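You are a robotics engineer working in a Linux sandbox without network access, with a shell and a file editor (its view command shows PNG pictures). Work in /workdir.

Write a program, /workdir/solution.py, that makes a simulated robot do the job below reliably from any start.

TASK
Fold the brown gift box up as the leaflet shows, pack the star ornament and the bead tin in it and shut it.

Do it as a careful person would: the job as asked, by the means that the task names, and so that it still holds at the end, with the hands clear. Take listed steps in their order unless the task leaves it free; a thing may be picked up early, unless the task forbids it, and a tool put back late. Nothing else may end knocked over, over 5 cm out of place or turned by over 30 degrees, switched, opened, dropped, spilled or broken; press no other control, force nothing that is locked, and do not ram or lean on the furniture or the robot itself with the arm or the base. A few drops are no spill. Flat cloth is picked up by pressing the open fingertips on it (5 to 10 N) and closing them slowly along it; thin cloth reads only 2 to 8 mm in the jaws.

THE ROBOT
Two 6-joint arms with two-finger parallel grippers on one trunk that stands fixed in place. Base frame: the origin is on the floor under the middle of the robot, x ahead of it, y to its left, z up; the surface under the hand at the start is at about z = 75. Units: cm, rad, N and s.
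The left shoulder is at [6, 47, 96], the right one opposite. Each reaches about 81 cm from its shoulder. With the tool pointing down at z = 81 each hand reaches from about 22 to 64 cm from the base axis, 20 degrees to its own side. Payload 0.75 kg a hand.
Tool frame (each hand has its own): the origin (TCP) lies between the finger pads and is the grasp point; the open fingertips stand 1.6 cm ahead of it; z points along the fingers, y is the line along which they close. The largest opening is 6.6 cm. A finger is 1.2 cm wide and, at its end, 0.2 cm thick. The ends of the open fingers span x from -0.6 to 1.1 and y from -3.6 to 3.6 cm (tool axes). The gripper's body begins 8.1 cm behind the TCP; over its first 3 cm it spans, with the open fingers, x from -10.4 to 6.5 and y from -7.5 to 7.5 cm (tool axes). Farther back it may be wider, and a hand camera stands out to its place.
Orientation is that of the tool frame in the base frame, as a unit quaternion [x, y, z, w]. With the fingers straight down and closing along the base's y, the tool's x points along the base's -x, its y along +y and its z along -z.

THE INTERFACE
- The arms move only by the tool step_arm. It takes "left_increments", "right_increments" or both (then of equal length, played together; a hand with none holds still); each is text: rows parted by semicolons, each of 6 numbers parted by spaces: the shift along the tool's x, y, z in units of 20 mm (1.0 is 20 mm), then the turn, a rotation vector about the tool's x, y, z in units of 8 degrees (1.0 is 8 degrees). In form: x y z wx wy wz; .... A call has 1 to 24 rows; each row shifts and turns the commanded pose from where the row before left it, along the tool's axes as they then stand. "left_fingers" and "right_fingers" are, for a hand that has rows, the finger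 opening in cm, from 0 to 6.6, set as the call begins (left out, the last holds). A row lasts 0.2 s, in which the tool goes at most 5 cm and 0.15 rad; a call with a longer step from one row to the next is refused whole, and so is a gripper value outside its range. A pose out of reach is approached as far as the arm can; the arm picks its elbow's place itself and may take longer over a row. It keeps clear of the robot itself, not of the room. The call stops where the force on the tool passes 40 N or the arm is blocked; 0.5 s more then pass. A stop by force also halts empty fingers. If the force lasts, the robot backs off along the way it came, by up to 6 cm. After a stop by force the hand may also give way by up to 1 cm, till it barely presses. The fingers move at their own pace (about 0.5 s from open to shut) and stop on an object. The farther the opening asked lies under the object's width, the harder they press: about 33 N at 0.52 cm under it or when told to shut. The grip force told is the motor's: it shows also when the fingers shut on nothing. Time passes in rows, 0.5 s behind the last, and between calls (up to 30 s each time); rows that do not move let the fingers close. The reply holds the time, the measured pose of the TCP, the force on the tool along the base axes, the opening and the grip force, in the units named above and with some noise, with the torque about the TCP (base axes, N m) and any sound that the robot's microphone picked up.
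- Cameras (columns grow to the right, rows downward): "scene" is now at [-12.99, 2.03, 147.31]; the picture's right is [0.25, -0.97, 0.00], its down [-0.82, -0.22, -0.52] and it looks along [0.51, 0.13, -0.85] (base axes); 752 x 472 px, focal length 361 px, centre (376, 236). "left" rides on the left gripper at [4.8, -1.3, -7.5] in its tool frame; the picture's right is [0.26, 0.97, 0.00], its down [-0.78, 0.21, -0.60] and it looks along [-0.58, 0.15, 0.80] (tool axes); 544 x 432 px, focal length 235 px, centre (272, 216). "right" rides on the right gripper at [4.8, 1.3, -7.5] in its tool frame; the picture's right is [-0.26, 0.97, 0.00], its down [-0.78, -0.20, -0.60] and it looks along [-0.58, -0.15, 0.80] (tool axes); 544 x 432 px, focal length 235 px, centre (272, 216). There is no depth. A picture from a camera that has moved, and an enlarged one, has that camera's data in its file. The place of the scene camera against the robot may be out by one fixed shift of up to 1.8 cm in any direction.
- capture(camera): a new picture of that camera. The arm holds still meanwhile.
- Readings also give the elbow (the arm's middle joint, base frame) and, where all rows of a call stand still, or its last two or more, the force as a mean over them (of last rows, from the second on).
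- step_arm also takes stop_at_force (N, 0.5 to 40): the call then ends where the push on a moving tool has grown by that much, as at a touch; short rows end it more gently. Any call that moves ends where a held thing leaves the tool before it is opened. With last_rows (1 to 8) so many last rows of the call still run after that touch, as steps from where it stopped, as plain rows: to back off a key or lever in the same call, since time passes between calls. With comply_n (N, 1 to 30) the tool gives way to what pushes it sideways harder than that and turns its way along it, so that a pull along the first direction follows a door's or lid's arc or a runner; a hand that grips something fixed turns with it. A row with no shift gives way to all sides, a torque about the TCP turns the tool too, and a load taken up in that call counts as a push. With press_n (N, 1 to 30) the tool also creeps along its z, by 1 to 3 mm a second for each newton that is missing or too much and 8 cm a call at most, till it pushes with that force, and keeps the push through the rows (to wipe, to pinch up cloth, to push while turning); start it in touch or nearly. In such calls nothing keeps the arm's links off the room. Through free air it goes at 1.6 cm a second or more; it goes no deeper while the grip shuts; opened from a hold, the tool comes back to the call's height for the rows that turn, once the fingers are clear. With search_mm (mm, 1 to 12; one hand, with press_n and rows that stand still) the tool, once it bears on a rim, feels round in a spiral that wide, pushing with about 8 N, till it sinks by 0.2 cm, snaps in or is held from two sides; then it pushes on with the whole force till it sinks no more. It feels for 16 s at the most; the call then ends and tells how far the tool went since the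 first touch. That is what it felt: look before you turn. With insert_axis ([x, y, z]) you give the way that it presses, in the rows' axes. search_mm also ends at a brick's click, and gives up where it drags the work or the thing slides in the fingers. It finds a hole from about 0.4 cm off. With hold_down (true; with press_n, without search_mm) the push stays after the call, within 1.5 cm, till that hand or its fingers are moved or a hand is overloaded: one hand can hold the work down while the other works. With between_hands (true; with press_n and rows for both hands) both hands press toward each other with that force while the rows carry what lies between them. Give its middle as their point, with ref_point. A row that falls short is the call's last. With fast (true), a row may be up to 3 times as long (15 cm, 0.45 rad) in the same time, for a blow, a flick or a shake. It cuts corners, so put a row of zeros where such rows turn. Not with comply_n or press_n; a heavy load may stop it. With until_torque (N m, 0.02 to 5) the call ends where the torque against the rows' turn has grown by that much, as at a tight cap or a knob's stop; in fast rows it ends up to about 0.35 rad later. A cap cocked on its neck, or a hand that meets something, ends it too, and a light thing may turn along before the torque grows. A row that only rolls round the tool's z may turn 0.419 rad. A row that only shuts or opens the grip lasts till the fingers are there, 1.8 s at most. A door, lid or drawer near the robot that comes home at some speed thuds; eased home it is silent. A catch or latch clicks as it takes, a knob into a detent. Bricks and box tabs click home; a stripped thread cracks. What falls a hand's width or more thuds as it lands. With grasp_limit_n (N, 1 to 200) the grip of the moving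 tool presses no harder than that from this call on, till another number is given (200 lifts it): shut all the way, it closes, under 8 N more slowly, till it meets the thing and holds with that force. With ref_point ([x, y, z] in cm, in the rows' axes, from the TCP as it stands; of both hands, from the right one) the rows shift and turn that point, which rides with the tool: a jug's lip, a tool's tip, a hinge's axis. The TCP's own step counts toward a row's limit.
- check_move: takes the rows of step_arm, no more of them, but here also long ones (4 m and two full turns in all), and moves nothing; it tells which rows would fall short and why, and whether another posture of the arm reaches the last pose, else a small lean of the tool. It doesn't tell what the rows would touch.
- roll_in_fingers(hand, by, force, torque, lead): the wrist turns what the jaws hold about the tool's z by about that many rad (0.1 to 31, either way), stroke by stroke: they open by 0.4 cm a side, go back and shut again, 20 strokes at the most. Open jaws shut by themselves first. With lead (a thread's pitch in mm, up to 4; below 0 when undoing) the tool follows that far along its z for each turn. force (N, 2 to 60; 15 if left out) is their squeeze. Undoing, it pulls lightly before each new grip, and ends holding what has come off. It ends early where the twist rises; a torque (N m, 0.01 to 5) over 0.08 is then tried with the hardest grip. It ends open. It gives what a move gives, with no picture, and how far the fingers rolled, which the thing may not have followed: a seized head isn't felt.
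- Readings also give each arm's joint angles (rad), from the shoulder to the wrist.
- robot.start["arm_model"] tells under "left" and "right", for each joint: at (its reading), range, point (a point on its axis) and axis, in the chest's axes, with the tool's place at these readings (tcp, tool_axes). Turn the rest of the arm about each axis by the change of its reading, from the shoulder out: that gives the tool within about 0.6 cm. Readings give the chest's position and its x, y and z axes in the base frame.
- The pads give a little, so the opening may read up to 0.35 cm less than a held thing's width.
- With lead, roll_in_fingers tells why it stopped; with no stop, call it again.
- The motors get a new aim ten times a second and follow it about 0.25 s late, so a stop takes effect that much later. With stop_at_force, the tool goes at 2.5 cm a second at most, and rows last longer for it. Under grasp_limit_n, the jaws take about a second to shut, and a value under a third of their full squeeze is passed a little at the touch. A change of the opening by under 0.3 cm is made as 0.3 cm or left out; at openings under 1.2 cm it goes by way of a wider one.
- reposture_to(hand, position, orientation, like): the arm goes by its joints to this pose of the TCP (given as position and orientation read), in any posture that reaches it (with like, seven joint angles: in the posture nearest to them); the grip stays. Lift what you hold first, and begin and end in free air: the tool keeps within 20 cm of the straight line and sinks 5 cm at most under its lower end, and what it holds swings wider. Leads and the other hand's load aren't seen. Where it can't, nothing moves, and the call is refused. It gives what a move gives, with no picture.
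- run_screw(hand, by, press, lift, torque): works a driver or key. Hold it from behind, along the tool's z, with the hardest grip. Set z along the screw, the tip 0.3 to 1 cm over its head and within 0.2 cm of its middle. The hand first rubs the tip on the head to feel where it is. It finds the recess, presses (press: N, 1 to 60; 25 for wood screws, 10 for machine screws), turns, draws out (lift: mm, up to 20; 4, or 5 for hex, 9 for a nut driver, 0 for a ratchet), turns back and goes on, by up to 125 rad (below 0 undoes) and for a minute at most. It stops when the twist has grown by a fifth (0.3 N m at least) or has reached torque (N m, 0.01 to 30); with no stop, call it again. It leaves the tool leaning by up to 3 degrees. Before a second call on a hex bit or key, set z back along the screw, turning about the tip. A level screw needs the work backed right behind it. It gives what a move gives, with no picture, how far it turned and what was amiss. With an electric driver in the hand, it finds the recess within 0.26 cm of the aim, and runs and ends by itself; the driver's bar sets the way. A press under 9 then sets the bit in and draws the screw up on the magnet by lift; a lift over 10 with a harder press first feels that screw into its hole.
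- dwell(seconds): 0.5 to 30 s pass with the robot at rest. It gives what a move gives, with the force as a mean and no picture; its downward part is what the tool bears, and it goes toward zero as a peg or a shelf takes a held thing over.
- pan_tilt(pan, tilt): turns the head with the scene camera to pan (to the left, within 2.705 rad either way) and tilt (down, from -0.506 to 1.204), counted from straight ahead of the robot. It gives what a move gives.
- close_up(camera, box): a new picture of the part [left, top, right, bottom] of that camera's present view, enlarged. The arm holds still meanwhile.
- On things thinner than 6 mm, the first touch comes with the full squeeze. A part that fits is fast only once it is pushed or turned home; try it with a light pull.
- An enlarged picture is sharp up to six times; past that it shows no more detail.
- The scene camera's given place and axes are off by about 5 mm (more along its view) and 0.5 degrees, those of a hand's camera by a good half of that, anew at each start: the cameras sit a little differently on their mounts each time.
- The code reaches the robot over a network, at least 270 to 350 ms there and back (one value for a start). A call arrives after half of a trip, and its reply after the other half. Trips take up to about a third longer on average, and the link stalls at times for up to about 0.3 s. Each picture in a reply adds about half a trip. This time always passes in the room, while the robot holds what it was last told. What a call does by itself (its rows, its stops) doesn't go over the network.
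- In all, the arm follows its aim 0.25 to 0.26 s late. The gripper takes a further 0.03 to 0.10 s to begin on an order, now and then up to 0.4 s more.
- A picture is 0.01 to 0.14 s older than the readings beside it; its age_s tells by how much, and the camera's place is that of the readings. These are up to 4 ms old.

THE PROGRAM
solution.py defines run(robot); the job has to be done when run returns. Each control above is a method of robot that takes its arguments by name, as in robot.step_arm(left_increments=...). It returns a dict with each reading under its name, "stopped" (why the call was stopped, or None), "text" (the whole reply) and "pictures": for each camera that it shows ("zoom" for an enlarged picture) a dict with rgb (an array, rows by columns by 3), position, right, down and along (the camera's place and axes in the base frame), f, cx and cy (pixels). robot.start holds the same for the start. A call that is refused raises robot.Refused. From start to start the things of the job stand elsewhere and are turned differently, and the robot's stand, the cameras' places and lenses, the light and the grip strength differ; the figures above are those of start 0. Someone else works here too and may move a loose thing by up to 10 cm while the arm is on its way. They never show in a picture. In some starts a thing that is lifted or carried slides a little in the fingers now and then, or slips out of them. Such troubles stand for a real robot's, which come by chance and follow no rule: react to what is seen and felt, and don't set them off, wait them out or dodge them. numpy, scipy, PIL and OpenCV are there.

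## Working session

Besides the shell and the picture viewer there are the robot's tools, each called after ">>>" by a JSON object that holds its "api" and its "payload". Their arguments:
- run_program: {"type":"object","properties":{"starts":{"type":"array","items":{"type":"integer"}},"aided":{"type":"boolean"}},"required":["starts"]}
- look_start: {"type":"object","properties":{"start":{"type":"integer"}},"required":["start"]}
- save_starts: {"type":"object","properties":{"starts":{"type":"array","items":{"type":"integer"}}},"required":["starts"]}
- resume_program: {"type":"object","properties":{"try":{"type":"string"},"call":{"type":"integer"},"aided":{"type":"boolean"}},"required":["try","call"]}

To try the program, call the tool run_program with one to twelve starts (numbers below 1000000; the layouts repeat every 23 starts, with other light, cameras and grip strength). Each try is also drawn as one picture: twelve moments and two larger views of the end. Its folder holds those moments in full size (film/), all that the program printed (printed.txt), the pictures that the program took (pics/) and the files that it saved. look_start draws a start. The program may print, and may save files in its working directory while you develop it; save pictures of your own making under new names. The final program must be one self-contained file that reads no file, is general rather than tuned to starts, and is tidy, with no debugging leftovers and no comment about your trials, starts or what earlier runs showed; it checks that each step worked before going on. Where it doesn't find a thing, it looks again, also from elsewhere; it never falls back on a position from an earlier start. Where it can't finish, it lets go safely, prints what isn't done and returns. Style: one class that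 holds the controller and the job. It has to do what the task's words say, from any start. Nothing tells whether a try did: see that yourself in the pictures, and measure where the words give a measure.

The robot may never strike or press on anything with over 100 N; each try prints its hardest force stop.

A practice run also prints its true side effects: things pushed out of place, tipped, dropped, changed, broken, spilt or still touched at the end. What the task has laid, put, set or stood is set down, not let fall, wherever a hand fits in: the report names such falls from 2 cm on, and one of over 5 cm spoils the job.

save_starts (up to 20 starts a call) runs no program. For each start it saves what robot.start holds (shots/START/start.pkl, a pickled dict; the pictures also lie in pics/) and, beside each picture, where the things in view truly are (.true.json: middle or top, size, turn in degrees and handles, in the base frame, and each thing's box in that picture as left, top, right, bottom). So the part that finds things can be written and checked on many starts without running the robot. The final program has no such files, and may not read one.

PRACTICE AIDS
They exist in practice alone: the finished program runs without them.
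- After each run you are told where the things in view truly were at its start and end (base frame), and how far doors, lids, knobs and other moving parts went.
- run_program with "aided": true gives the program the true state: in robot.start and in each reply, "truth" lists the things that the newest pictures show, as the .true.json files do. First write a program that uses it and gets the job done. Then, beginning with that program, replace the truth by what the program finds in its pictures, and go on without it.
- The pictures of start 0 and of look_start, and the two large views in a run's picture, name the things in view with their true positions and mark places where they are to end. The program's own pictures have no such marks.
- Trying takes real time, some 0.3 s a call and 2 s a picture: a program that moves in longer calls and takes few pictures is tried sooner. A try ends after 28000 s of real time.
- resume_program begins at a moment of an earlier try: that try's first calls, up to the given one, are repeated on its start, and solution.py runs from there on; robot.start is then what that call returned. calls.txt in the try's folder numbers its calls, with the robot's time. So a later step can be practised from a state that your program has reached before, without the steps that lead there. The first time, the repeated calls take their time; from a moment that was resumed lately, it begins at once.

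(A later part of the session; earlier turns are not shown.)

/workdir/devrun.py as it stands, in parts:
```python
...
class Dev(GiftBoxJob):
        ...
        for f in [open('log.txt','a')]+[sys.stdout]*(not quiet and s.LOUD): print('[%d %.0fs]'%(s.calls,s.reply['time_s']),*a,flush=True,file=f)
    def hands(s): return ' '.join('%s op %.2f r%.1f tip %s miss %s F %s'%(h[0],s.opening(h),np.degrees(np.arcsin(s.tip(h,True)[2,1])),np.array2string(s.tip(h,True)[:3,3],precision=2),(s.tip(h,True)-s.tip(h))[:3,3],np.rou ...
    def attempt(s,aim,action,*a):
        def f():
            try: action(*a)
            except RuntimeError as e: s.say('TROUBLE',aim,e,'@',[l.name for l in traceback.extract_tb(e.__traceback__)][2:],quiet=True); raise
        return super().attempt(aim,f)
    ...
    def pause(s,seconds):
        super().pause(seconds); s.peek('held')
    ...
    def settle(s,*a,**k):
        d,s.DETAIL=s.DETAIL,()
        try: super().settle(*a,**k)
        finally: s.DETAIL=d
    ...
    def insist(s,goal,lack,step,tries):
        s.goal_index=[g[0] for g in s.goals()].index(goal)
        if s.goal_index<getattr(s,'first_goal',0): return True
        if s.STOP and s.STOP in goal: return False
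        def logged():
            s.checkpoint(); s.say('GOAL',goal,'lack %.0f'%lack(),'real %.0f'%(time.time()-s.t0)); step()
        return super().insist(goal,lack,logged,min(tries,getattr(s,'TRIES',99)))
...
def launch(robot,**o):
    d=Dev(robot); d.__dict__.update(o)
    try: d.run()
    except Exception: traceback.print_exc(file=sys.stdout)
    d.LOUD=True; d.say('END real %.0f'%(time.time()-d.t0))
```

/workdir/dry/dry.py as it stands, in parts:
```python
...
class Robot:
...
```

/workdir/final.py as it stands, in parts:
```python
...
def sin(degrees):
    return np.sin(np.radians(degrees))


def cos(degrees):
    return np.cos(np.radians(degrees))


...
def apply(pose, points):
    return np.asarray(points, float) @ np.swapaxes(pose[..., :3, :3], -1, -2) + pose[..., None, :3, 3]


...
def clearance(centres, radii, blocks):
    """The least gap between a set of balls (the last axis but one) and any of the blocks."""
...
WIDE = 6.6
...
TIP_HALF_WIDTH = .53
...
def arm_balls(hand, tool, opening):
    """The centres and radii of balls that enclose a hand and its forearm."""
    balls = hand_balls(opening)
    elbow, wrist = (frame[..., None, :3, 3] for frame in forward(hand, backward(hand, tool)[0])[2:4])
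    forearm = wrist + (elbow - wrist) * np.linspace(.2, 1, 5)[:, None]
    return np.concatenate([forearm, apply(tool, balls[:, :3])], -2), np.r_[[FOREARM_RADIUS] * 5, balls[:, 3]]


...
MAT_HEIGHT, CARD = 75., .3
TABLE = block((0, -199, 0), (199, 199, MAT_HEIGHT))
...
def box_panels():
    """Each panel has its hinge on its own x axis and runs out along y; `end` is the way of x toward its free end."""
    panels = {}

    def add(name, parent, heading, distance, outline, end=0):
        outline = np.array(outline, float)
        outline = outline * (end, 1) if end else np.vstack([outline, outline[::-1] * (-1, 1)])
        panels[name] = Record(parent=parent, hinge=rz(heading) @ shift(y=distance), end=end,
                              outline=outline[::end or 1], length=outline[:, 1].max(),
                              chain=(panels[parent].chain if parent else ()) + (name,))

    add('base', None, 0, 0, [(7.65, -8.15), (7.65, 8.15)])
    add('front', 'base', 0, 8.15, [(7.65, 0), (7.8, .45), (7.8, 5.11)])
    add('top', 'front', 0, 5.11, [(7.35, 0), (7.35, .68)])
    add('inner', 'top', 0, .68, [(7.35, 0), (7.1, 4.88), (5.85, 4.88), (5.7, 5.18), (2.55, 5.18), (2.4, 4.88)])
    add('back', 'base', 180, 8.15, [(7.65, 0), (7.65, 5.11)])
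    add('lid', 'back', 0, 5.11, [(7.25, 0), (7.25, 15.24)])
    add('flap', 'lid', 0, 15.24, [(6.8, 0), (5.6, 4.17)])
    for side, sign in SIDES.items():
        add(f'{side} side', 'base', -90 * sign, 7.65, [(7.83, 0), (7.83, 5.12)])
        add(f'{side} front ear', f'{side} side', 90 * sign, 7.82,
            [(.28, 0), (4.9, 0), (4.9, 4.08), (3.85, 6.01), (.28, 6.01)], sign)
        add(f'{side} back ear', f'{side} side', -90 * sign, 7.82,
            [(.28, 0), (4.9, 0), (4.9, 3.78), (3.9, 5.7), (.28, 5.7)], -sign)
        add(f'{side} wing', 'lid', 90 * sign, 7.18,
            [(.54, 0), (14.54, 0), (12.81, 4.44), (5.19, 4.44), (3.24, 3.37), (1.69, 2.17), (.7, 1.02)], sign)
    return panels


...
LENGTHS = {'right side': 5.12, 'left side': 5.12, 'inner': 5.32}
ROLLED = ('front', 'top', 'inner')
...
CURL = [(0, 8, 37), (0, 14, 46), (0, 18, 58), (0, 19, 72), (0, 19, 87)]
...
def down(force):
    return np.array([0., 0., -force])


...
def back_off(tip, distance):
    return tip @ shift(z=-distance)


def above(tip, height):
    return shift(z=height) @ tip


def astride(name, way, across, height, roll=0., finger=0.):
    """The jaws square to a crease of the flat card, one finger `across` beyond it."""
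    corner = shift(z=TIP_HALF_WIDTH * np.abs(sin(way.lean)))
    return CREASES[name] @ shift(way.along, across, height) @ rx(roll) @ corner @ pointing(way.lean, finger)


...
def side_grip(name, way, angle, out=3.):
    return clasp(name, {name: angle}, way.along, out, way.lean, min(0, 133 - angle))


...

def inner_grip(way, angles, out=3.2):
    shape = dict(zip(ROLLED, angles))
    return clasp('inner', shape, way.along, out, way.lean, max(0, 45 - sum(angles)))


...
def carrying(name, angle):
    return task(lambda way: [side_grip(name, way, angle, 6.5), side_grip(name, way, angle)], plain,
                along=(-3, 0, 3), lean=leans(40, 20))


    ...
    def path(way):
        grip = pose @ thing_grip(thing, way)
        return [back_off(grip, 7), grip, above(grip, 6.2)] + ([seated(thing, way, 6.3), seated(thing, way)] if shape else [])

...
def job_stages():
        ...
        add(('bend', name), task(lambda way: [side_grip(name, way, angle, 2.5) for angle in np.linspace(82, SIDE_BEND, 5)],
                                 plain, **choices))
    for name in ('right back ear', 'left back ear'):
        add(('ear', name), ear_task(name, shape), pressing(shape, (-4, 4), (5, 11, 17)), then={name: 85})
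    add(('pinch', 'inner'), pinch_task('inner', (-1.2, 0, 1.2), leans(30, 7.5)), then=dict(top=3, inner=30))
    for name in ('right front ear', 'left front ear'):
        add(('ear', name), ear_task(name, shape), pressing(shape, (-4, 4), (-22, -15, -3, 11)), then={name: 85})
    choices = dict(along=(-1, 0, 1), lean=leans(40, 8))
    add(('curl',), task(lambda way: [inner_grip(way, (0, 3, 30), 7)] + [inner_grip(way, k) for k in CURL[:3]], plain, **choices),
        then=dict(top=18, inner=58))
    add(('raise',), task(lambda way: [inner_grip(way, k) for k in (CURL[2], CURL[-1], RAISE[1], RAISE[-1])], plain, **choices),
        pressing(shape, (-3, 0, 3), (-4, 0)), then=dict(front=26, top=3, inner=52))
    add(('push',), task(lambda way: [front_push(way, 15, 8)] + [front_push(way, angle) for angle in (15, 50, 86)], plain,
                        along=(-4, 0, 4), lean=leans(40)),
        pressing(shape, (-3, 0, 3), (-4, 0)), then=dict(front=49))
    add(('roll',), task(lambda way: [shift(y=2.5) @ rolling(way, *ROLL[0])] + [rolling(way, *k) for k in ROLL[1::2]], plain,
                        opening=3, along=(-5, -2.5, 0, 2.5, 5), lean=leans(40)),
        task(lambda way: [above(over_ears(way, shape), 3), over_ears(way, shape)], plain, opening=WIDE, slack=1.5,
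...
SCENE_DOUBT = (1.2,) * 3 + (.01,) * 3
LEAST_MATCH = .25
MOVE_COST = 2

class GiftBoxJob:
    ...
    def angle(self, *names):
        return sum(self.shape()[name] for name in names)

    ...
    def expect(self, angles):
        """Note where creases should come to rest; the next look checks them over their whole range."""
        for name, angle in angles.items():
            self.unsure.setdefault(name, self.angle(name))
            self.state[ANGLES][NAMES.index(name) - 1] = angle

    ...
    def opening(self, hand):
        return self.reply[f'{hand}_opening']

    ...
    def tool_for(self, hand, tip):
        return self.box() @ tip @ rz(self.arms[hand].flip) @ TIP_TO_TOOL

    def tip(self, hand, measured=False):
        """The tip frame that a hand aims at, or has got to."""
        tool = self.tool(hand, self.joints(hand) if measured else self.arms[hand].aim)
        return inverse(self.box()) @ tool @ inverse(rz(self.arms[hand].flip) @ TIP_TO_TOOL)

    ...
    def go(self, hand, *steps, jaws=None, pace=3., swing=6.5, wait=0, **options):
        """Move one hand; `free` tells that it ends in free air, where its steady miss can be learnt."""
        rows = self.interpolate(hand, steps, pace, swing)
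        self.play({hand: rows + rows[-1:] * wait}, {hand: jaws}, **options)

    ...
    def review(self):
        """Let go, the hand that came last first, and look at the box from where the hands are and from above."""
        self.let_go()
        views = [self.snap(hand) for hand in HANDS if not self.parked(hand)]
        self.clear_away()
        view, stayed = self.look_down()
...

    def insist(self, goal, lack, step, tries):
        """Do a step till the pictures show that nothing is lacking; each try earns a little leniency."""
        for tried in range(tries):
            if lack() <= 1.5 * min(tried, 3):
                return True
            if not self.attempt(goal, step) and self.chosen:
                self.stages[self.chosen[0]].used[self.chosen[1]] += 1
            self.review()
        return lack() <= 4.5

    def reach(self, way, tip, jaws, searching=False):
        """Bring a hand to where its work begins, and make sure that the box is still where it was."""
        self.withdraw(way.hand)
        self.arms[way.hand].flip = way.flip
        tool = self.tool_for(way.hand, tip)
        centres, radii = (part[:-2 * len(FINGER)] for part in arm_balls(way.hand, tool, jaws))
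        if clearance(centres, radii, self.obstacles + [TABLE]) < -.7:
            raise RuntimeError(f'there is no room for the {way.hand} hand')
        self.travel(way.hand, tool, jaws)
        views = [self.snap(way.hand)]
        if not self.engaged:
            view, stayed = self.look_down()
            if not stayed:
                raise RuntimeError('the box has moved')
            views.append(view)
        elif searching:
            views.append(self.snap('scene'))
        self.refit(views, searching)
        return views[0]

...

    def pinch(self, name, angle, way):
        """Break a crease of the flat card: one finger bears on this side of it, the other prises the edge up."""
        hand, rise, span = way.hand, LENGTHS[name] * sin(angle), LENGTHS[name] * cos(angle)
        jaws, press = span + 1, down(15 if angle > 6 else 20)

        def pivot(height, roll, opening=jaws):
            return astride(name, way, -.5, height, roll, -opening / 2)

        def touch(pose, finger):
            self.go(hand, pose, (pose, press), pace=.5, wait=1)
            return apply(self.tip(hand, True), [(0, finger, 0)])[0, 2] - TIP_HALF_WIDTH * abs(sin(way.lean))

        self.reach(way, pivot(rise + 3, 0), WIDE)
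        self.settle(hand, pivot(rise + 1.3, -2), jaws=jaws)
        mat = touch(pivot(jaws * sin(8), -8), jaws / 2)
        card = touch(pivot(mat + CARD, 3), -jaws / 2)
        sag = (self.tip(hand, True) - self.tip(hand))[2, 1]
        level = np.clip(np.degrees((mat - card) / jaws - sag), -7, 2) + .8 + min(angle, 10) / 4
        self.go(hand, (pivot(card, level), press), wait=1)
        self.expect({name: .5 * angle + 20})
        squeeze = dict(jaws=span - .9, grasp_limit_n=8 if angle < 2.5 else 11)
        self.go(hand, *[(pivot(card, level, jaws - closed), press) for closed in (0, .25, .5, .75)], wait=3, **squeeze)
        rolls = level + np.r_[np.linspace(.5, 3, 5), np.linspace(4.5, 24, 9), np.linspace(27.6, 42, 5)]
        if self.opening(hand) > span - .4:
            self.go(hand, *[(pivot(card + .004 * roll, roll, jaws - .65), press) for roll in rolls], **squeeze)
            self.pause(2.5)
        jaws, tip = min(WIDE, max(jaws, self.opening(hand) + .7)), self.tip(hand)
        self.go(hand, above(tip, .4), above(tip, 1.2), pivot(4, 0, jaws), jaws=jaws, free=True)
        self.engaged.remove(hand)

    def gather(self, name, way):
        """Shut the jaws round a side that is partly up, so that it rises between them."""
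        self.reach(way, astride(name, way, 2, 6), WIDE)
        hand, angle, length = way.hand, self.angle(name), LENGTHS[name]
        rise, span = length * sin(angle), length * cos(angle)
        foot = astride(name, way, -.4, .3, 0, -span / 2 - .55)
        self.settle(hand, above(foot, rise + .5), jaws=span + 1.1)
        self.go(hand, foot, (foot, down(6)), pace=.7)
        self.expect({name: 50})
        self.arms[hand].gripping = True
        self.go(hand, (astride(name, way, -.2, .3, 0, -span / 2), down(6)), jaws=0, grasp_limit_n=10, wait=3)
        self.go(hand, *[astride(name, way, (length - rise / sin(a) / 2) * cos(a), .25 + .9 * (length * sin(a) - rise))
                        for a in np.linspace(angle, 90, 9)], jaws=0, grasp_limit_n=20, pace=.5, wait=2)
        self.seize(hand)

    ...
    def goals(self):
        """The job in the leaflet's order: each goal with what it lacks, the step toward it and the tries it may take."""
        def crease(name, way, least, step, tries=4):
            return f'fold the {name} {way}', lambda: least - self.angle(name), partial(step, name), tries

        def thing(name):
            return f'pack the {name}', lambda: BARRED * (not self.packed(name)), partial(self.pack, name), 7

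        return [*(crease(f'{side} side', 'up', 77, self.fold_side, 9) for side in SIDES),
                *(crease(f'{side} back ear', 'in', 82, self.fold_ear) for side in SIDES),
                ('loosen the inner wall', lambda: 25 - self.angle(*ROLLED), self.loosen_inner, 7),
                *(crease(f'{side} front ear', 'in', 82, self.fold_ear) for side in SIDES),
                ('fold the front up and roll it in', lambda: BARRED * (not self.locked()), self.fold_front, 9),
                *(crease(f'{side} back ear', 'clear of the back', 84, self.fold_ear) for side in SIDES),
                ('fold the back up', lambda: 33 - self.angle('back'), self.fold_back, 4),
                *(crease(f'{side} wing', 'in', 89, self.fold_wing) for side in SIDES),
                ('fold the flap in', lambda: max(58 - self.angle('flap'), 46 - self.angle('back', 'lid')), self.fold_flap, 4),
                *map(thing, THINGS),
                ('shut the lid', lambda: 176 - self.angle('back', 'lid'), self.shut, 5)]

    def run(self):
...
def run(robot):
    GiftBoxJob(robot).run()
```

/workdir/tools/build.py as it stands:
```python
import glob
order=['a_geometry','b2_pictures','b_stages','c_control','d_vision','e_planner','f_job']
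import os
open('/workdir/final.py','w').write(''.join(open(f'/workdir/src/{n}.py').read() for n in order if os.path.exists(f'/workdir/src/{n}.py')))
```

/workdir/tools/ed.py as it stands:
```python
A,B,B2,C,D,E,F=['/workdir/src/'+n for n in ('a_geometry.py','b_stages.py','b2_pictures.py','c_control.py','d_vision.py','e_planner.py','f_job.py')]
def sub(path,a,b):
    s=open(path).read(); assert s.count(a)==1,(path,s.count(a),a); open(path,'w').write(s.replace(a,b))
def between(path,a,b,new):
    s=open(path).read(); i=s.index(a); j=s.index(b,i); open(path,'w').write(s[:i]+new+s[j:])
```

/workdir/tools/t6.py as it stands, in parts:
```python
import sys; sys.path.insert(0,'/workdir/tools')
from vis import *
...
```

```bash
cd /workdir; python - <<'EOF'
import sys; sys.path.insert(0,'/workdir/tools')
from ed import *
sub(A,'(12.81, 4.44), (5.19, 4.44), (3.24, 3.37)','(12.84, 4.37), (5.15, 4.37), (3.24, 3.34)')
between(F,'    def pinch(self','    def gather(self','''    def pinch(self, name, angle, way):
        """Break a crease of the flat card: one finger bears on this side of it, the other prises the edge up.

        The card is thin, so each finger first feels how high it lands, which tells the roll that sets both down.
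        """
        hand, rise, span = way.hand, LENGTHS[name] * sin(angle), LENGTHS[name] * cos(angle)
        jaws, press = span + 1.25, down(15 if angle > 6 else 20)

        def pivot(height, roll, opening=jaws):
            return astride(name, way, -.5, height, roll, -opening / 2)

        def touch(pose, finger):
            self.go(hand, pose, (pose, press), pace=.5, wait=1)
            return apply(self.tip(hand, True), [(0, finger, 0)])[0, 2] - TIP_HALF_WIDTH * abs(sin(way.lean))

        self.reach(way, pivot(rise + 3, 0), WIDE)
        self.settle(hand, pivot(rise + 1.3, -2), jaws=jaws)
        mat = touch(pivot(jaws * sin(7), -7), jaws / 2)
        card = touch(pivot(mat + CARD, 2), -jaws / 2)
        sag = (self.tip(hand, True) - self.tip(hand))[2, 1]
        level = np.clip(np.degrees((mat - card) / jaws - sag), -6, 1) - .2 + min(angle, 10) / 4
        self.go(hand, (pivot(card, level), press))
        self.expect({name: .5 * angle + 20})
        squeeze = dict(jaws=span - .9, grasp_limit_n=7 if angle < 2.5 else 11)
        self.go(hand, *[(pivot(card, level, jaws - closed), press) for closed in np.linspace(0, .85, 5)], wait=1, **squeeze)
        caught, rolls = self.opening(hand), level + np.r_[np.linspace(.6, 3, 5), np.linspace(4.5, 24, 9), np.linspace(27.6, 43, 5)]
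        if caught > span - .4:
            self.go(hand, *[(pivot(card + .004 * roll, roll, min(caught, span + .6)), press) for roll in rolls], **squeeze)
            self.pause(2.5)
        self.go(hand, above(self.tip(hand), 1.3), jaws=self.opening(hand), pace=.7)
        self.go(hand, above(self.tip(hand), .5), pivot(4.5, 0), jaws=WIDE, free=True)
        self.engaged.remove(hand)

''')
between(F,'    def insist(self','    def reach(self','''    def insist(self, goal, lack, step, tries):
        """Do a step till the pictures show that nothing is lacking; each near miss earns a little leniency."""
        leniency = 0
        for _ in range(tries):
            if lack() <= leniency:
                return True
            leniency = min(leniency + 1.5, LENIENCY) if lack() < 10 else 0
            if not self.attempt(goal, step) and self.chosen:
                self.stages[self.chosen[0]].used[self.chosen[1]] += 1
            self.review()
        return lack() <= LENIENCY

''')
sub(C,'LEAST_MATCH = .25\n','LEAST_MATCH, LENIENCY = .25, 4.5\n')
sub(F,"'up', 77, self.fold_side, 9)","'up', 77, self.fold_side, 12)")
sub(F,"lambda: 25 - self.angle(*ROLLED), self.loosen_inner, 7)","lambda: 24 - self.angle(*ROLLED), self.loosen_inner, 9)")
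sub(F,"'in', 89, self.fold_wing)","'in', 88, self.fold_wing)")
sub(F,"max(58 - self.angle('flap'), 46 - self.angle('back', 'lid'))","max(57 - self.angle('flap'), 45 - self.angle('back', 'lid'))")
sub('/workdir/devrun.py',"'%s op %.2f r%.1f tip %s miss %s F %s'%(h[0],s.opening(h),","'%s op %.2f/%.0f r%.1f tip %s miss %s F %s'%(h[0],s.opening(h),s.reply[h+'_grasp_force'],")
EOF
python tools/build.py; cat > /tmp/d.py <<'EOF'
import sys; sys.path.insert(0,'/workdir/tools')
from dry import *
class D2(Dry):
    def reach(s,way,tip,jaws,*a,**k):
        try: return super().reach(way,tip,jaws,*a,**k)
        except RuntimeError as e:
            tool=s.tool_for(way.hand,tip); c,r=arm_balls(way.hand,tool,jaws)
            print(e,[(i,j,c[i],round(float(clearance(c[i:i+1],r[i],[o])),1)) for i in range(len(c)-8) for j,o in enumerate(s.obstacles+[TABLE]) if clearance(c[i:i+1],r[i],[o])<0]); sys.exit()
D2(Robot(6)).run()
EOF
python /tmp/d.py
```

```text
 plan 54s 2067 mat [ 30.5 -35.5  76.5  28.5] box [48.7 -2.9 13. ]
there is no room for the left hand [(12, 1, array([19.8, 17.1, 81.9]), -1.8)]
```

```bash
cd /workdir; python - <<'EOF'
import sys; sys.path.insert(0,'/workdir/tools')
from ed import *
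sub(B,"[inner_grip(way, (0, 3, 30), 7)] + [inner_grip(way, k) for k in CURL[:3]], plain, **choices),\n        then=dict(top=18, inner=58))",
      "[back_off(inner_grip(way, CURL[0]), 4.4)] + [inner_grip(way, k) for k in CURL[:3]], plain, **choices),\n        then=dict(top=18, inner=58))")
sub(B,"[side_grip(name, way, angle, 6.5), side_grip(name, way, angle)]","[back_off(side_grip(name, way, angle), 4.6), side_grip(name, way, angle)]")
sub(B,"def inner_grip(way, angles, out=3.2):","def inner_grip(way, angles):")
sub(B,"way.along, out, way.lean, max(0, 45 - sum(angles)))","way.along, 3.2, way.lean, max(0, 45 - sum(angles)))")
EOF
python tools/build.py; cat > solution.py <<'EOF'
import sys; sys.path.insert(0,'/workdir')
from devrun import launch
def run(robot): launch(robot,REPAIR=False)
EOF
```

```text
(no output)
```

>>> {"api": "run_program", "payload": {"starts": [2,3,1,4], "aided": true}}

```text
start 2: the program ran to its end; ended at 1318 s after 597 calls; force stops 0; side effects: none; picture: runs/072_start2/film.png
truly, at the start (base frame, cm): brown gift box middle [44.9, -12.9, 75.1], turned -170.0 degrees; star ornament middle [35.8, 12.6, 76.4], turned -78.0 degrees; brown gift box inside top [44.9, -13.1, 75.3], turned -170.0 degrees; bead tin middle [45.1, 12.9, 76.4], turned -88.0 degrees; ornament board middle [40.6, 12.8, 75.3], turned -88.0 degrees; brown gift box inner wall middle [42.2, 3.3, 75.1], turned to 0.0 degrees (shut 90.0, open 0.0); folded yellow t-shirt middle [40.0, 31.5, 78.1], turned -89.0 degrees; brown gift box wall top middle [42.7, 0.5, 75.1], turned to -0.0 degrees (shut 90.0, open 0.0); brown gift box right front ear middle [33.1, -4.0, 75.1], turned to -0.0 degrees (shut 90.0, open 0.0); brown gift box front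 wall middle [43.1, -2.3, 75.1], turned to -0.0 degrees (shut 90.0, open 0.0); brown gift box right side middle [34.8, -14.6, 75.1], turned to -0.0 degrees (shut 90.0, open 0.0); folded red t-shirt middle [41.0, 31.9, 76.0], turned -91.0 degrees; brown gift box right back ear middle [36.6, -25.1, 75.1], turned to 0.0 degrees (shut 90.0, open 0.0); brown gift box left front ear middle [53.2, -0.6, 75.1], turned to -0.0 degrees (shut 90.0, open 0.0); brown gift box back wall middle [46.7, -23.5, 75.1], turned to -0.0 degrees (shut 90.0, open 0.0); brown gift box right lid wing middle [39.4, -35.4, 75.1], turned to 0.0 degrees (shut 90.0, open 0.0)
truly, at the end (base frame, cm): brown gift box middle [38.3, -4.8, 75.1], turned -179.0 degrees; star ornament middle [35.8, 12.6, 76.4], turned -78.0 degrees; brown gift box inside top [38.3, -5.0, 75.3], turned -179.0 degrees; bead tin middle [45.1, 12.9, 76.4], turned -88.0 degrees; brown gift box lid flap middle [38.5, -29.0, 90.9], turned to -3.6 degrees (shut 90.0, open 0.0); brown gift box right lid wing middle [31.2, -21.1, 85.5], turned to 90.0 degrees (shut 90.0, open 0.0); paint dabber middle [39.0, -49.5, 78.9], turned 90.0 degrees; brown gift box lid middle [38.5, -22.2, 83.9], turned to 7.9 degrees (shut 90.0, open 0.0); folded yellow t-shirt middle [40.0, 31.5, 78.1], turned -89.0 degrees; folded red t-shirt middle [41.0, 31.9, 76.0], turned -91.0 degrees; brown gift box left lid wing middle [47.6, -22.3, 84.2], turned to 1.4 degrees (shut 90.0, open 0.0); orange beaker middle [49.0, -51.0, 77.3], turned 90.0 degrees; brown gift box right back ear middle [33.5, -12.9, 77.7], turned to 86.3 degrees (shut 90.0, open 0.0); brown gift box back wall middle [38.4, -15.0, 76.8], turned to 38.8 degrees (shut 90.0, open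 0.0); brown gift box left back ear middle [43.2, -12.8, 77.8], turned to 85.9 degrees (shut 90.0, open 0.0); ornament board middle [40.6, 12.8, 75.3], turned -88.0 degrees
truly, parts that move: brown gift box inner wall turns from 90 (shut) to 0 (open) degrees: 0 at the start, 0 to 129.4 on the way, 101.8 at the end; brown gift box wall top turns from 90 (shut) to 0 (open) degrees: -0 at the start, -0.1 to 89.1 on the way, 77.2 at the end; brown gift box right front ear turns from 90 (shut) to 0 (open) degrees: -0 at the start, -3.6 to 146.9 on the way, 89.6 at the end; brown gift box front wall turns from 90 (shut) to 0 (open) degrees: -0 at the start, -1.3 to 90.6 on the way, 89.6 at the end; brown gift box right side turns from 90 (shut) to 0 (open) degrees: -0 at the start, -0 to 137 on the way, 89 at the end; brown gift box right back ear turns from 90 (shut) to 0 (open) degrees: 0 at the start, -3.7 to 148.2 on the way, 86.3 at the end; brown gift box left front ear turns from 90 (shut) to 0 (open) degrees: -0 at the start, -2.1 to 146.3 on the way, 89.6 at the end; brown gift box back wall turns from 90 (shut) to 0 (open) degrees: -0 at the start, -1.5 to 39.7 on the way, 38.8 at the end
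Trying to fold the left wing in: the right arm cannot reach that far.
Trying to fold the left wing in: the right arm cannot reach that far.
Trying to fold the left wing in: the right arm cannot reach that far.
Trying to fold the left wing in: the right arm cannot reach that far.
Not done: fold the left wing in; fold the flap in; pack the star ornament; pack the bead tin; shut the lid
[597 1317s] END real 891

start 3: the program ran to its end; ended at 1825 s after 887 calls; force stops 0; side effects: gift box front is still touched; gift box inner is still touched; gift box left front ear is still touched; picture: runs/072_start3/film.png
truly, at the start (base frame, cm): brown gift box middle [41.7, -22.1, 75.1], turned -147.0 degrees; star ornament middle [38.1, 6.4, 76.4], turned -69.0 degrees; brown gift box inside top [41.8, -22.3, 75.3], turned -147.0 degrees; bead tin middle [47.2, 8.3, 76.4], turned -79.0 degrees; brown gift box right side middle [33.2, -27.7, 75.1], turned to -0.0 degrees (shut 90.0, open 0.0); brown gift box right back ear middle [39.1, -36.6, 75.1], turned to 0.0 degrees (shut 90.0, open 0.0); brown gift box back wall middle [47.6, -31.1, 75.1], turned to -0.0 degrees (shut 90.0, open 0.0); brown gift box right front ear middle [27.3, -18.7, 75.1], turned to -0.0 degrees (shut 90.0, open 0.0); brown gift box right lid wing middle [45.8, -44.9, 75.1], turned to 0.0 degrees (shut 90.0, open 0.0); brown gift box front wall middle [35.9, -13.1, 75.1], turned to -0.0 degrees (shut 90.0, open 0.0); brown gift box lid middle [53.2, -39.6, 75.1], turned to 0.0 degrees (shut 90.0, open 0.0); brown gift box left side middle [50.3, -16.5, 75.1], turned to -0.0 degrees (shut 90.0, open 0.0); brown gift box left back ear middle [56.1, -25.4, 75.1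], turned to 0.0 degrees (shut 90.0, open 0.0); brown gift box wall top middle [34.3, -10.7, 75.1], turned to -0.0 degrees (shut 90.0, open 0.0); paint dabber middle [39.0, -54.5, 78.9], turned 90.0 degrees; brown gift box inner wall middle [32.7, -8.3, 75.1], turned to 0.0 degrees (shut 90.0, open 0.0)
truly, at the end (base frame, cm): brown gift box middle [30.2, 36.2, 94.1], turned -172.0 degrees; star ornament middle [38.4, 10.4, 76.4], turned -80.0 degrees; brown gift box inside top [30.2, 35.9, 94.1], turned -172.0 degrees; bead tin middle [47.2, 10.0, 76.4], turned -87.0 degrees; brown gift box left front ear middle [27.1, 42.1, 103.5], turned to 70.7 degrees (shut 90.0, open 0.0); brown gift box wall top middle [21.7, 42.9, 99.2], turned to -1.3 degrees (shut 90.0, open 0.0); brown gift box inner wall middle [20.3, 40.9, 100.3], turned to 55.5 degrees (shut 90.0, open 0.0); brown gift box front wall middle [24.1, 43.0, 97.6], turned to 57.8 degrees (shut 90.0, open 0.0); brown gift box left side middle [33.7, 35.6, 102.6], turned to 59.9 degrees (shut 90.0, open 0.0); brown gift box right front ear middle [20.9, 40.7, 93.1], turned to 85.2 degrees (shut 90.0, open 0.0); brown gift box right side middle [23.9, 34.2, 88.3], turned to 72.4 degrees (shut 90.0, open 0.0); brown gift box left back ear middle [35.7, 27.4, 99.2], turned to 71.0 degrees (shut 90.0, open 0.0); brown gift box back wall middle [35.5, 27.2, 91.4], turned to -0.9 degrees (shut 90.0, open 0.0); brown gift box right back ear middle [29.1, 26.6, 88.7], turned to 70.1 degrees (shut 90.0, open 0.0); paint dabber middle [39.0, -54.5, 78.9], turned 90.0 degrees; brown gift box left lid wing middle [45.8, 19.2, 96.3], turned to 0.4 degrees (shut 90.0, open 0.0)
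truly, parts that move: brown gift box right side turns from 90 (shut) to 0 (open) degrees: -0 at the start, -0 to 133.5 on the way, 72.4 at the end; brown gift box right back ear turns from 90 (shut) to 0 (open) degrees: 0 at the start, -0.8 to 148.5 on the way, 70.1 at the end; brown gift box back wall turns from 90 (shut) to 0 (open) degrees: -0 at the start, -1.7 to 2.5 on the way, -0.9 at the end; brown gift box right front ear turns from 90 (shut) to 0 (open) degrees: -0 at the start, -2.2 to 145.6 on the way, 85.2 at the end; brown gift box right lid wing turns from 90 (shut) to 0 (open) degrees: 0 at the start, 0 to 1 on the way, 0.6 at the end; brown gift box front wall turns from 90 (shut) to 0 (open) degrees: -0 at the start, -2.2 to 90.9 on the way, 57.8 at the end; brown gift box lid turns from 90 (shut) to 0 (open) degrees: 0 at the start, -1.1 to 2.5 on the way, 1.4 at the end; brown gift box left side turns from 90 (shut) to 0 (open) degrees: -0 at the start, -0 to 135.7 on the way, 59.9 at the end
Trying to fold the front up and roll it in: the tabs have not clicked.
Trying to fold the front up and roll it in: the tabs have not clicked.
Trying to fold the front up and roll it in: the tabs have not clicked.
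Trying to fold the front up and roll it in: the tabs have not clicked.
Trying to fold the front up and roll it in: the tabs have not clicked.
Trying to fold the front up and roll it in: the left jaws hold 0.0 cm.
Trying to fold the front up and roll it in: the left jaws hold 0.5 cm.
Stopped: the box is not to be seen.
Not done: fold the front up and roll it in; fold the right back ear clear of the back; fold the left back ear clear of the back; fold the back up; fold the right wing in; fold the left wing in; fold the flap in; pack the star ornament; pack the bead tin; shut the lid
[887 1825s] END real 1175

start 1: the program ran to its end; ended at 1422 s after 696 calls; force stops 0; side effects: none; picture: runs/072_start1/film.png
truly, at the start (base frame, cm): brown gift box middle [50.9, -16.5, 75.1], turned -176.0 degrees; star ornament middle [41.8, 10.1, 76.4], turned -79.0 degrees; brown gift box inside top [50.9, -16.6, 75.3], turned -176.0 degrees; bead tin middle [51.1, 10.3, 76.4], turned -89.0 degrees; brown gift box right side middle [40.7, -17.1, 75.1], turned to -0.0 degrees (shut 90.0, open 0.0); brown gift box right front ear middle [40.0, -6.4, 75.1], turned to -0.0 degrees (shut 90.0, open 0.0); brown gift box right back ear middle [41.4, -27.8, 75.1], turned to 0.0 degrees (shut 90.0, open 0.0); brown gift box front wall middle [50.2, -5.7, 75.1], turned to -0.0 degrees (shut 90.0, open 0.0); brown gift box wall top middle [50.0, -2.9, 75.1], turned to -0.0 degrees (shut 90.0, open 0.0); brown gift box inner wall middle [49.8, 0.0, 75.1], turned to 0.0 degrees (shut 90.0, open 0.0); brown gift box back wall middle [51.6, -27.2, 75.1], turned to -0.0 degrees (shut 90.0, open 0.0); ornament board middle [46.6, 10.2, 75.3], turned -89.0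 degrees; brown gift box right lid wing middle [43.2, -38.3, 75.1], turned to 0.0 degrees (shut 90.0, open 0.0); brown gift box left side middle [61.1, -15.8, 75.1], turned to -0.0 degrees (shut 90.0, open 0.0); brown gift box left front ear middle [60.3, -5.0, 75.1], turned to -0.0 degrees (shut 90.0, open 0.0); brown gift box lid middle [52.3, -37.3, 75.1], turned to 0.0 degrees (shut 90.0, open 0.0)
truly, at the end (base frame, cm): brown gift box middle [43.8, -14.7, 75.2], turned 169.0 degrees; star ornament middle [42.0, 9.5, 76.4], turned -78.0 degrees; brown gift box inside top [43.8, -14.9, 75.3], turned 169.0 degrees; bead tin middle [51.1, 10.3, 76.4], turned -88.0 degrees; brown gift box right lid wing middle [30.8, -33.9, 75.2], turned to 1.3 degrees (shut 90.0, open 0.0); brown gift box lid flap middle [38.1, -44.9, 75.2], turned to 0.3 degrees (shut 90.0, open 0.0); brown gift box lid middle [39.9, -35.3, 75.1], turned to 0.0 degrees (shut 90.0, open 0.0); paint dabber middle [44.0, -54.5, 78.9], turned 90.0 degrees; brown gift box right back ear middle [36.8, -21.6, 78.4], turned to 84.9 degrees (shut 90.0, open 0.0); folded yellow t-shirt middle [45.0, 26.5, 78.1], turned -89.0 degrees; brown gift box back wall middle [41.8, -25.3, 75.2], turned to -0.0 degrees (shut 90.0, open 0.0); brown gift box left lid wing middle [48.9, -37.3, 75.2], turned to 0.5 degrees (shut 90.0, open 0.0); folded red t-shirt middle [46.0, 26.9, 76.0], turned -91.0 degrees; brown gift box left back ear middle [48.0, -23.7, 78.5], turned to 86.0 degrees (shut 90.0, open 0.0); brown gift box right side middle [35.6, -13.2, 77.6], turned to 74.1 degrees (shut 90.0, open 0.0); orange beaker middle [54.0, -56.0, 77.3], turned 90.0 degrees
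truly, parts that move: brown gift box right side turns from 90 (shut) to 0 (open) degrees: -0 at the start, -0 to 134.1 on the way, 74.1 at the end; brown gift box right front ear turns from 90 (shut) to 0 (open) degrees: -0 at the start, -0.5 to 143.6 on the way, 88.8 at the end; brown gift box right back ear turns from 90 (shut) to 0 (open) degrees: 0 at the start, -0.1 to 146.5 on the way, 84.9 at the end; brown gift box front wall turns from 90 (shut) to 0 (open) degrees: -0 at the start, -3 to 90.6 on the way, 32 at the end; brown gift box wall top turns from 90 (shut) to 0 (open) degrees: -0 at the start, -0.2 to 73.9 on the way, 42 at the end; brown gift box inner wall turns from 90 (shut) to 0 (open) degrees: 0 at the start, -1.5 to 131.6 on the way, 76.9 at the end; brown gift box back wall turns from 90 (shut) to 0 (open) degrees: -0 at the start, -1.9 to 1.5 on the way, -0 at the end; brown gift box right lid wing turns from 90 (shut) to 0 (open) degrees: 0 at the start, 0 to 1.3 on the way, 1.3 at the end
Trying to fold the left side up: the right arm cannot reach that far.
Trying to fold the left side up: the right arm cannot reach that far.
Trying to fold the front up and roll it in: the tabs have not clicked.
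Trying to fold the front up and roll it in: the tabs have not clicked.
Trying to fold the front up and roll it in: the tabs have not clicked.
Trying to let go: a move fell short.
Trying to fold the back up: the left jaws hold 0.0 cm.
Trying to fold the back up: the right jaws hold 0.0 cm.
Trying to fold the back up: the right jaws hold 0.0 cm.
Trying to fold the back up: the right jaws hold 0.0 cm.
Not done: fold the back up; fold the right wing in; fold the left wing in; fold the flap in; pack the star ornament; pack the bead tin; shut the lid
[696 1422s] END real 946

start 4: the program ran to its end; ended at 1259 s after 550 calls; force stops 0; side effects: none; picture: runs/072_start4/film.png
truly, at the start (base frame, cm): brown gift box middle [43.4, -6.1, 75.1], turned 166.0 degrees; star ornament middle [37.6, 19.4, 76.4], turned -81.0 degrees; brown gift box inside top [43.4, -6.3, 75.3], turned 166.0 degrees; bead tin middle [46.8, 19.3, 76.4], turned -91.0 degrees; folded yellow t-shirt middle [40.0, 36.5, 78.1], turned -89.0 degrees; folded red t-shirt middle [41.0, 37.0, 76.0], turned -91.0 degrees; ornament board middle [42.3, 19.4, 75.3], turned -91.0 degrees; brown gift box inner wall middle [47.4, 9.9, 75.1], turned to 0.0 degrees (shut 90.0, open 0.0); brown gift box right side middle [33.5, -3.7, 75.1], turned to -0.0 degrees (shut 90.0, open 0.0); blue t-shirt middle [65.6, 40.0, 77.8], its own corners (two of the hem, then the upper outer ends) [[63.8, 33.7, 75.2], [72.5, 36.6, 75.2], [75.2, 39.6, 75.1], [57.4, 35.6, 75.1]], the middle of its top edge [67.7, 50.0, 75.2], 20% lying open; brown gift box right back ear middle [30.9, -14.0, 75.1], turned to 0.0 degrees (shut 90.0, open 0.0); brown gift box wall top middle [46.7, 7.1, 75.1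], turned to -0.0 degrees (shut 90.0, open 0.0); brown gift box right front ear middle [36.1, 6.8, 75.1], turned to -0.0 degrees (shut 90.0, open 0.0); brown gift box back wall middle [40.8, -16.5, 75.1], turned to -0.0 degrees (shut 90.0, open 0.0); brown gift box front wall middle [46.0, 4.3, 75.1], turned to -0.0 degrees (shut 90.0, open 0.0); brown gift box right lid wing middle [29.4, -24.5, 75.1], turned to 0.0 degrees (shut 90.0, open 0.0)
truly, at the end (base frame, cm): brown gift box middle [38.3, -2.5, 75.1], turned -172.0 degrees; star ornament middle [37.6, 19.4, 76.4], turned -81.0 degrees; brown gift box inside top [38.3, -2.6, 75.3], turned -172.0 degrees; bead tin middle [46.8, 19.3, 76.4], turned -91.0 degrees; brown gift box lid flap middle [41.6, -25.8, 91.4], turned to -6.0 degrees (shut 90.0, open 0.0); paint dabber middle [39.0, -44.5, 78.9], turned 90.0 degrees; folded yellow t-shirt middle [40.0, 36.5, 78.1], turned -89.0 degrees; brown gift box right lid wing middle [33.4, -19.2, 85.7], turned to 89.4 degrees (shut 90.0, open 0.0); folded red t-shirt middle [41.0, 37.0, 76.0], turned -91.0 degrees; brown gift box lid middle [40.7, -19.4, 84.2], turned to 10.1 degrees (shut 90.0, open 0.0); orange beaker middle [49.0, -46.0, 77.3], turned 90.0 degrees; brown gift box left lid wing middle [49.8, -18.3, 84.5], turned to 0.8 degrees (shut 90.0, open 0.0); ornament board middle [42.3, 19.4, 75.3], turned -91.0 degrees; brown gift box right back ear middle [34.7, -11.0, 77.7], turned to 87.3 degrees (shut 90.0, open 0.0); brown gift box back wall middle [39.7, -12.5, 76.8], turned to 39.2 degrees (shut 90.0, open 0.0); brown gift box wall top middle [37.1, 5.3, 80.3], turned to 79.5 degrees (shut 90.0, open 0.0)
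truly, parts that move: brown gift box inner wall turns from 90 (shut) to 0 (open) degrees: 0 at the start, 0 to 137.5 on the way, 99.5 at the end; brown gift box right side turns from 90 (shut) to 0 (open) degrees: -0 at the start, -0 to 137.5 on the way, 90.9 at the end; brown gift box right back ear turns from 90 (shut) to 0 (open) degrees: 0 at the start, -4.1 to 146.8 on the way, 87.3 at the end; brown gift box wall top turns from 90 (shut) to 0 (open) degrees: -0 at the start, -0.1 to 94.1 on the way, 79.5 at the end; brown gift box right front ear turns from 90 (shut) to 0 (open) degrees: -0 at the start, -3.9 to 148 on the way, 89.6 at the end; brown gift box back wall turns from 90 (shut) to 0 (open) degrees: -0 at the start, -1.5 to 90.5 on the way, 39.2 at the end; brown gift box front wall turns from 90 (shut) to 0 (open) degrees: -0 at the start, -1.2 to 90.7 on the way, 89.6 at the end; brown gift box right lid wing turns from 90 (shut) to 0 (open) degrees: 0 at the start, 0 to 152 on the way, 89.4 at the end
Trying to fold the left wing in: the right arm cannot reach that far.
Trying to fold the left wing in: the right arm cannot reach that far.
Trying to fold the left wing in: the right arm cannot reach that far.
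Trying to fold the left wing in: the right arm cannot reach that far.
Not done: fold the left wing in; fold the flap in; pack the star ornament; pack the bead tin; shut the lid
[550 1259s] END real 875
```

```bash
cd /workdir; cat > tools/lg.sh <<'EOF'
#!/bin/bash
# lg.sh run from-regex [to-regex] : compact log
awk -v a="$2" -v b="${3:-NEVER}" '$0~a{p=1} p&&$0~b{exit} p' /workdir/runs/$1/log.txt | grep -v GOAL | sed -e 's/  */ /g' -e 's/\[ /[/g' -e 's/ \]/]/g' | cut -c1-${W:-170}
EOF
chmod +x tools/lg.sh; for s in 2 4; do tools/lg.sh 072_start$s "BEGIN back" | grep -v move | head -14; done; for s in 1 2 3 4; do echo $s; tools/lg.sh 072_start$s "BEGIN" "BEGIN curl" | grep -E "fit [0-9]+ (sr|sl|slr) |TROUBLE" | sed -e 's/.*| //' -e 's/Rw=[^ ]*//' | tr '\n' ';'; echo; done
```

```text
[427 952s] BEGIN back [38.6 -6.9 30.3] cost 2.2 ['right 3 10 180', 'left 4 20 0']
[430 965s] fit 50 ls 0s true [39. -6.9 30.] perr [-0.4 0. 0.4] | inner=90(+6)
[456 1030s] fit 51 slr 5s true [38.9 -7.1 30.] perr [-0.5 -0.1 0.5] | inner=94(+4) back=40(-0) lid=9(-0) flap=1(-2) Rf=90(-3)
[456 1030s] BEGIN wing right wing [38.4 -7.2 30.5] cost 0.4 ['right 24 180', 'left 0 0 0']
[460 1042s] fit 52 ls 0s true [38.9 -7.1 30.] perr [-0.5 -0.1 0.5] | inner=94(+5)
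[468 1056s] fit 53 r 0s true [38.9 -7.1 30.] perr [-0.6 -0.2 0.9] | inner=96(+4)
[485 1098s] fit 54 slr 3s true [39. -7.1 31.] perr [-0.4 -0. -0.2] | inner=96(+7) flap=-4(+4) Rw=90(-1)
[490 1110s] fit 55 ls 0s true [39. -7.1 31.] perr [-0.4 -0. -0.3] | inner=96(+8)
[497 1124s] haul left [38.6 -7.1 30.7] -> [38. -5.5 -0.]
[502 1133s] fit 56 sl 0s true [38.3 -5.2 0.] perr [-0.5 -0.1 0.3] | inner=97(+8)
[502 1133s] BEGIN wing left wing [37.8 -5.3 0.3] cost 1.0 ['right 19 180', 'left 0 0 0']
[505 1139s] fit 57 ls 0s true [38.3 -5.2 0.] perr [-0.5 -0.1 0.4] | inner=97(+10)
[513 1154s] fit 58 r 0s true [38.3 -5.1 0.] perr [-0.5 -0.1 0.6] | inner=98(+8)
[519 1162s] TROUBLE fold the left wing in the right arm cannot reach that far @ ['fold_wing', 'overbend', 'go', 'interpolate']
[376 875s] BEGIN back [38.3 -5.5 22.4] cost 2.3 ['right 3 20 180', 'left 0 20 0']
[379 888s] fit 46 ls 0s true [38.4 -5.5 23.] perr [-0.1 0. -0.6] | Lf=90(-5)
[404 950s] fit 47 slr 6s true [38.4 -5.5 23.] perr [-0.1 0. -0.4] | back=40(-0) lid=10(+0) flap=1(-1) Lf=90(-4)
[404 950s] BEGIN wing right wing [38.3 -5.5 22.6] cost 0.4 ['right 24 180', 'left 0 0 0']
[407 962s] fit 48 ls 0s true [38.4 -5.5 23.] perr [-0.1 0. -0.4] | Lf=90(-4)
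[415 975s] fit 49 r 0s true [38.4 -5.4 23.] perr [-0.2 -0.2 -0.] | Lf=90(-4)
[431 1017s] fit 50 slr 3s true [38.5 -5.3 23.] perr [-0.1 0. 0.] | flap=-6(+3) Rw=90(-1) Lf=90(-4)
[435 1028s] fit 51 ls 0s true [38.5 -5.3 23.] perr [-0.1 0. -0.1] | 
[442 1041s] haul left [38.4 -5.3 22.9] -> [38. -2.5 7.5]
[446 1049s] fit 52 sl 0s true [38. -2.5 8.] perr [-0.1 0.1 -0.3] | inner=93(+9) Rf=90(+3)
[446 1049s] BEGIN wing left wing [37.9 -2.4 7.7] cost 1.4 ['right 19 180', 'left 0 0 0']
[449 1055s] fit 53 ls 0s true [38. -2.5 8.] perr [-0.1 0.1 -0.2] | inner=93(+13) Rf=90(+3)
[457 1069s] fit 54 r 0s true [38. -2.4 8.] perr [-0.1 0.1 -0.2] | inner=94(+11) Rf=90(+3)
[463 1078s] TROUBLE fold the left wing in the right arm cannot reach that far @ ['fold_wing', 'overbend', 'go', 'interpolate']
1
Rs=14(-2);Rs=31(+0);Rs=78(-1); Ls=20(-2); Ls=36(-0);Ls=73(+1);[117 296s] TROUBLE fold the left side up the right arm cannot reach that far @ ['fold_side', 'take', 'reach', 'travel'];[118 296s] TROUBLE fold the left side up the right arm cannot reach that far @ ['fold_side', 'take', 'reach', 'travel'];Rb=86(+1);Lb=87(+0);inner=-2(+6);inner=2(+15) Ls=73(+3);inner=16(+15);Rf=84(+0);;Lf=88(+1);;
2
Rs=25(-2);Rs=80(-1);Ls=18(-2);Ls=34(-0);Ls=73(+1) Lb=-0(+3);Ls=80(+1) Lb=-1(+3);Rb=87(+1);Lb=86(+0);;inner=2(+13);inner=14(+14);;Rf=86(-0); Lf=86(-1);
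3
Rs=22(-1);Rs=36(-1);Rs=78(+0);Ls=0(-2);Ls=0(-2);Ls=3(-2);Ls=3(-2);Ls=11(-2);Ls=28(-1);Ls=79(+1);Rb=87(+2);Lb=87(+1);inner=2(+13) Rs=78(+4);inner=16(+13) Rs=78(+4) Rb=87(+3);Rs=78(+3) Rf=85(+0);Rs=78(+4) Lf=82(-0);lid=0(-3) Rs=78(+4) Rb=87(+3) Lf=88(-1);
4
Rs=21(-2);Rs=35(-1);Rs=74(-2);Rs=81(-2);Ls=22(-2);Ls=36(-0);Ls=77(+1) Lb=-1(+3);Rb=86(+1);Lb=87(+1);inner=13(+5);inner=29(+9);Rf=87(-0);;Lf=85(+1);
```

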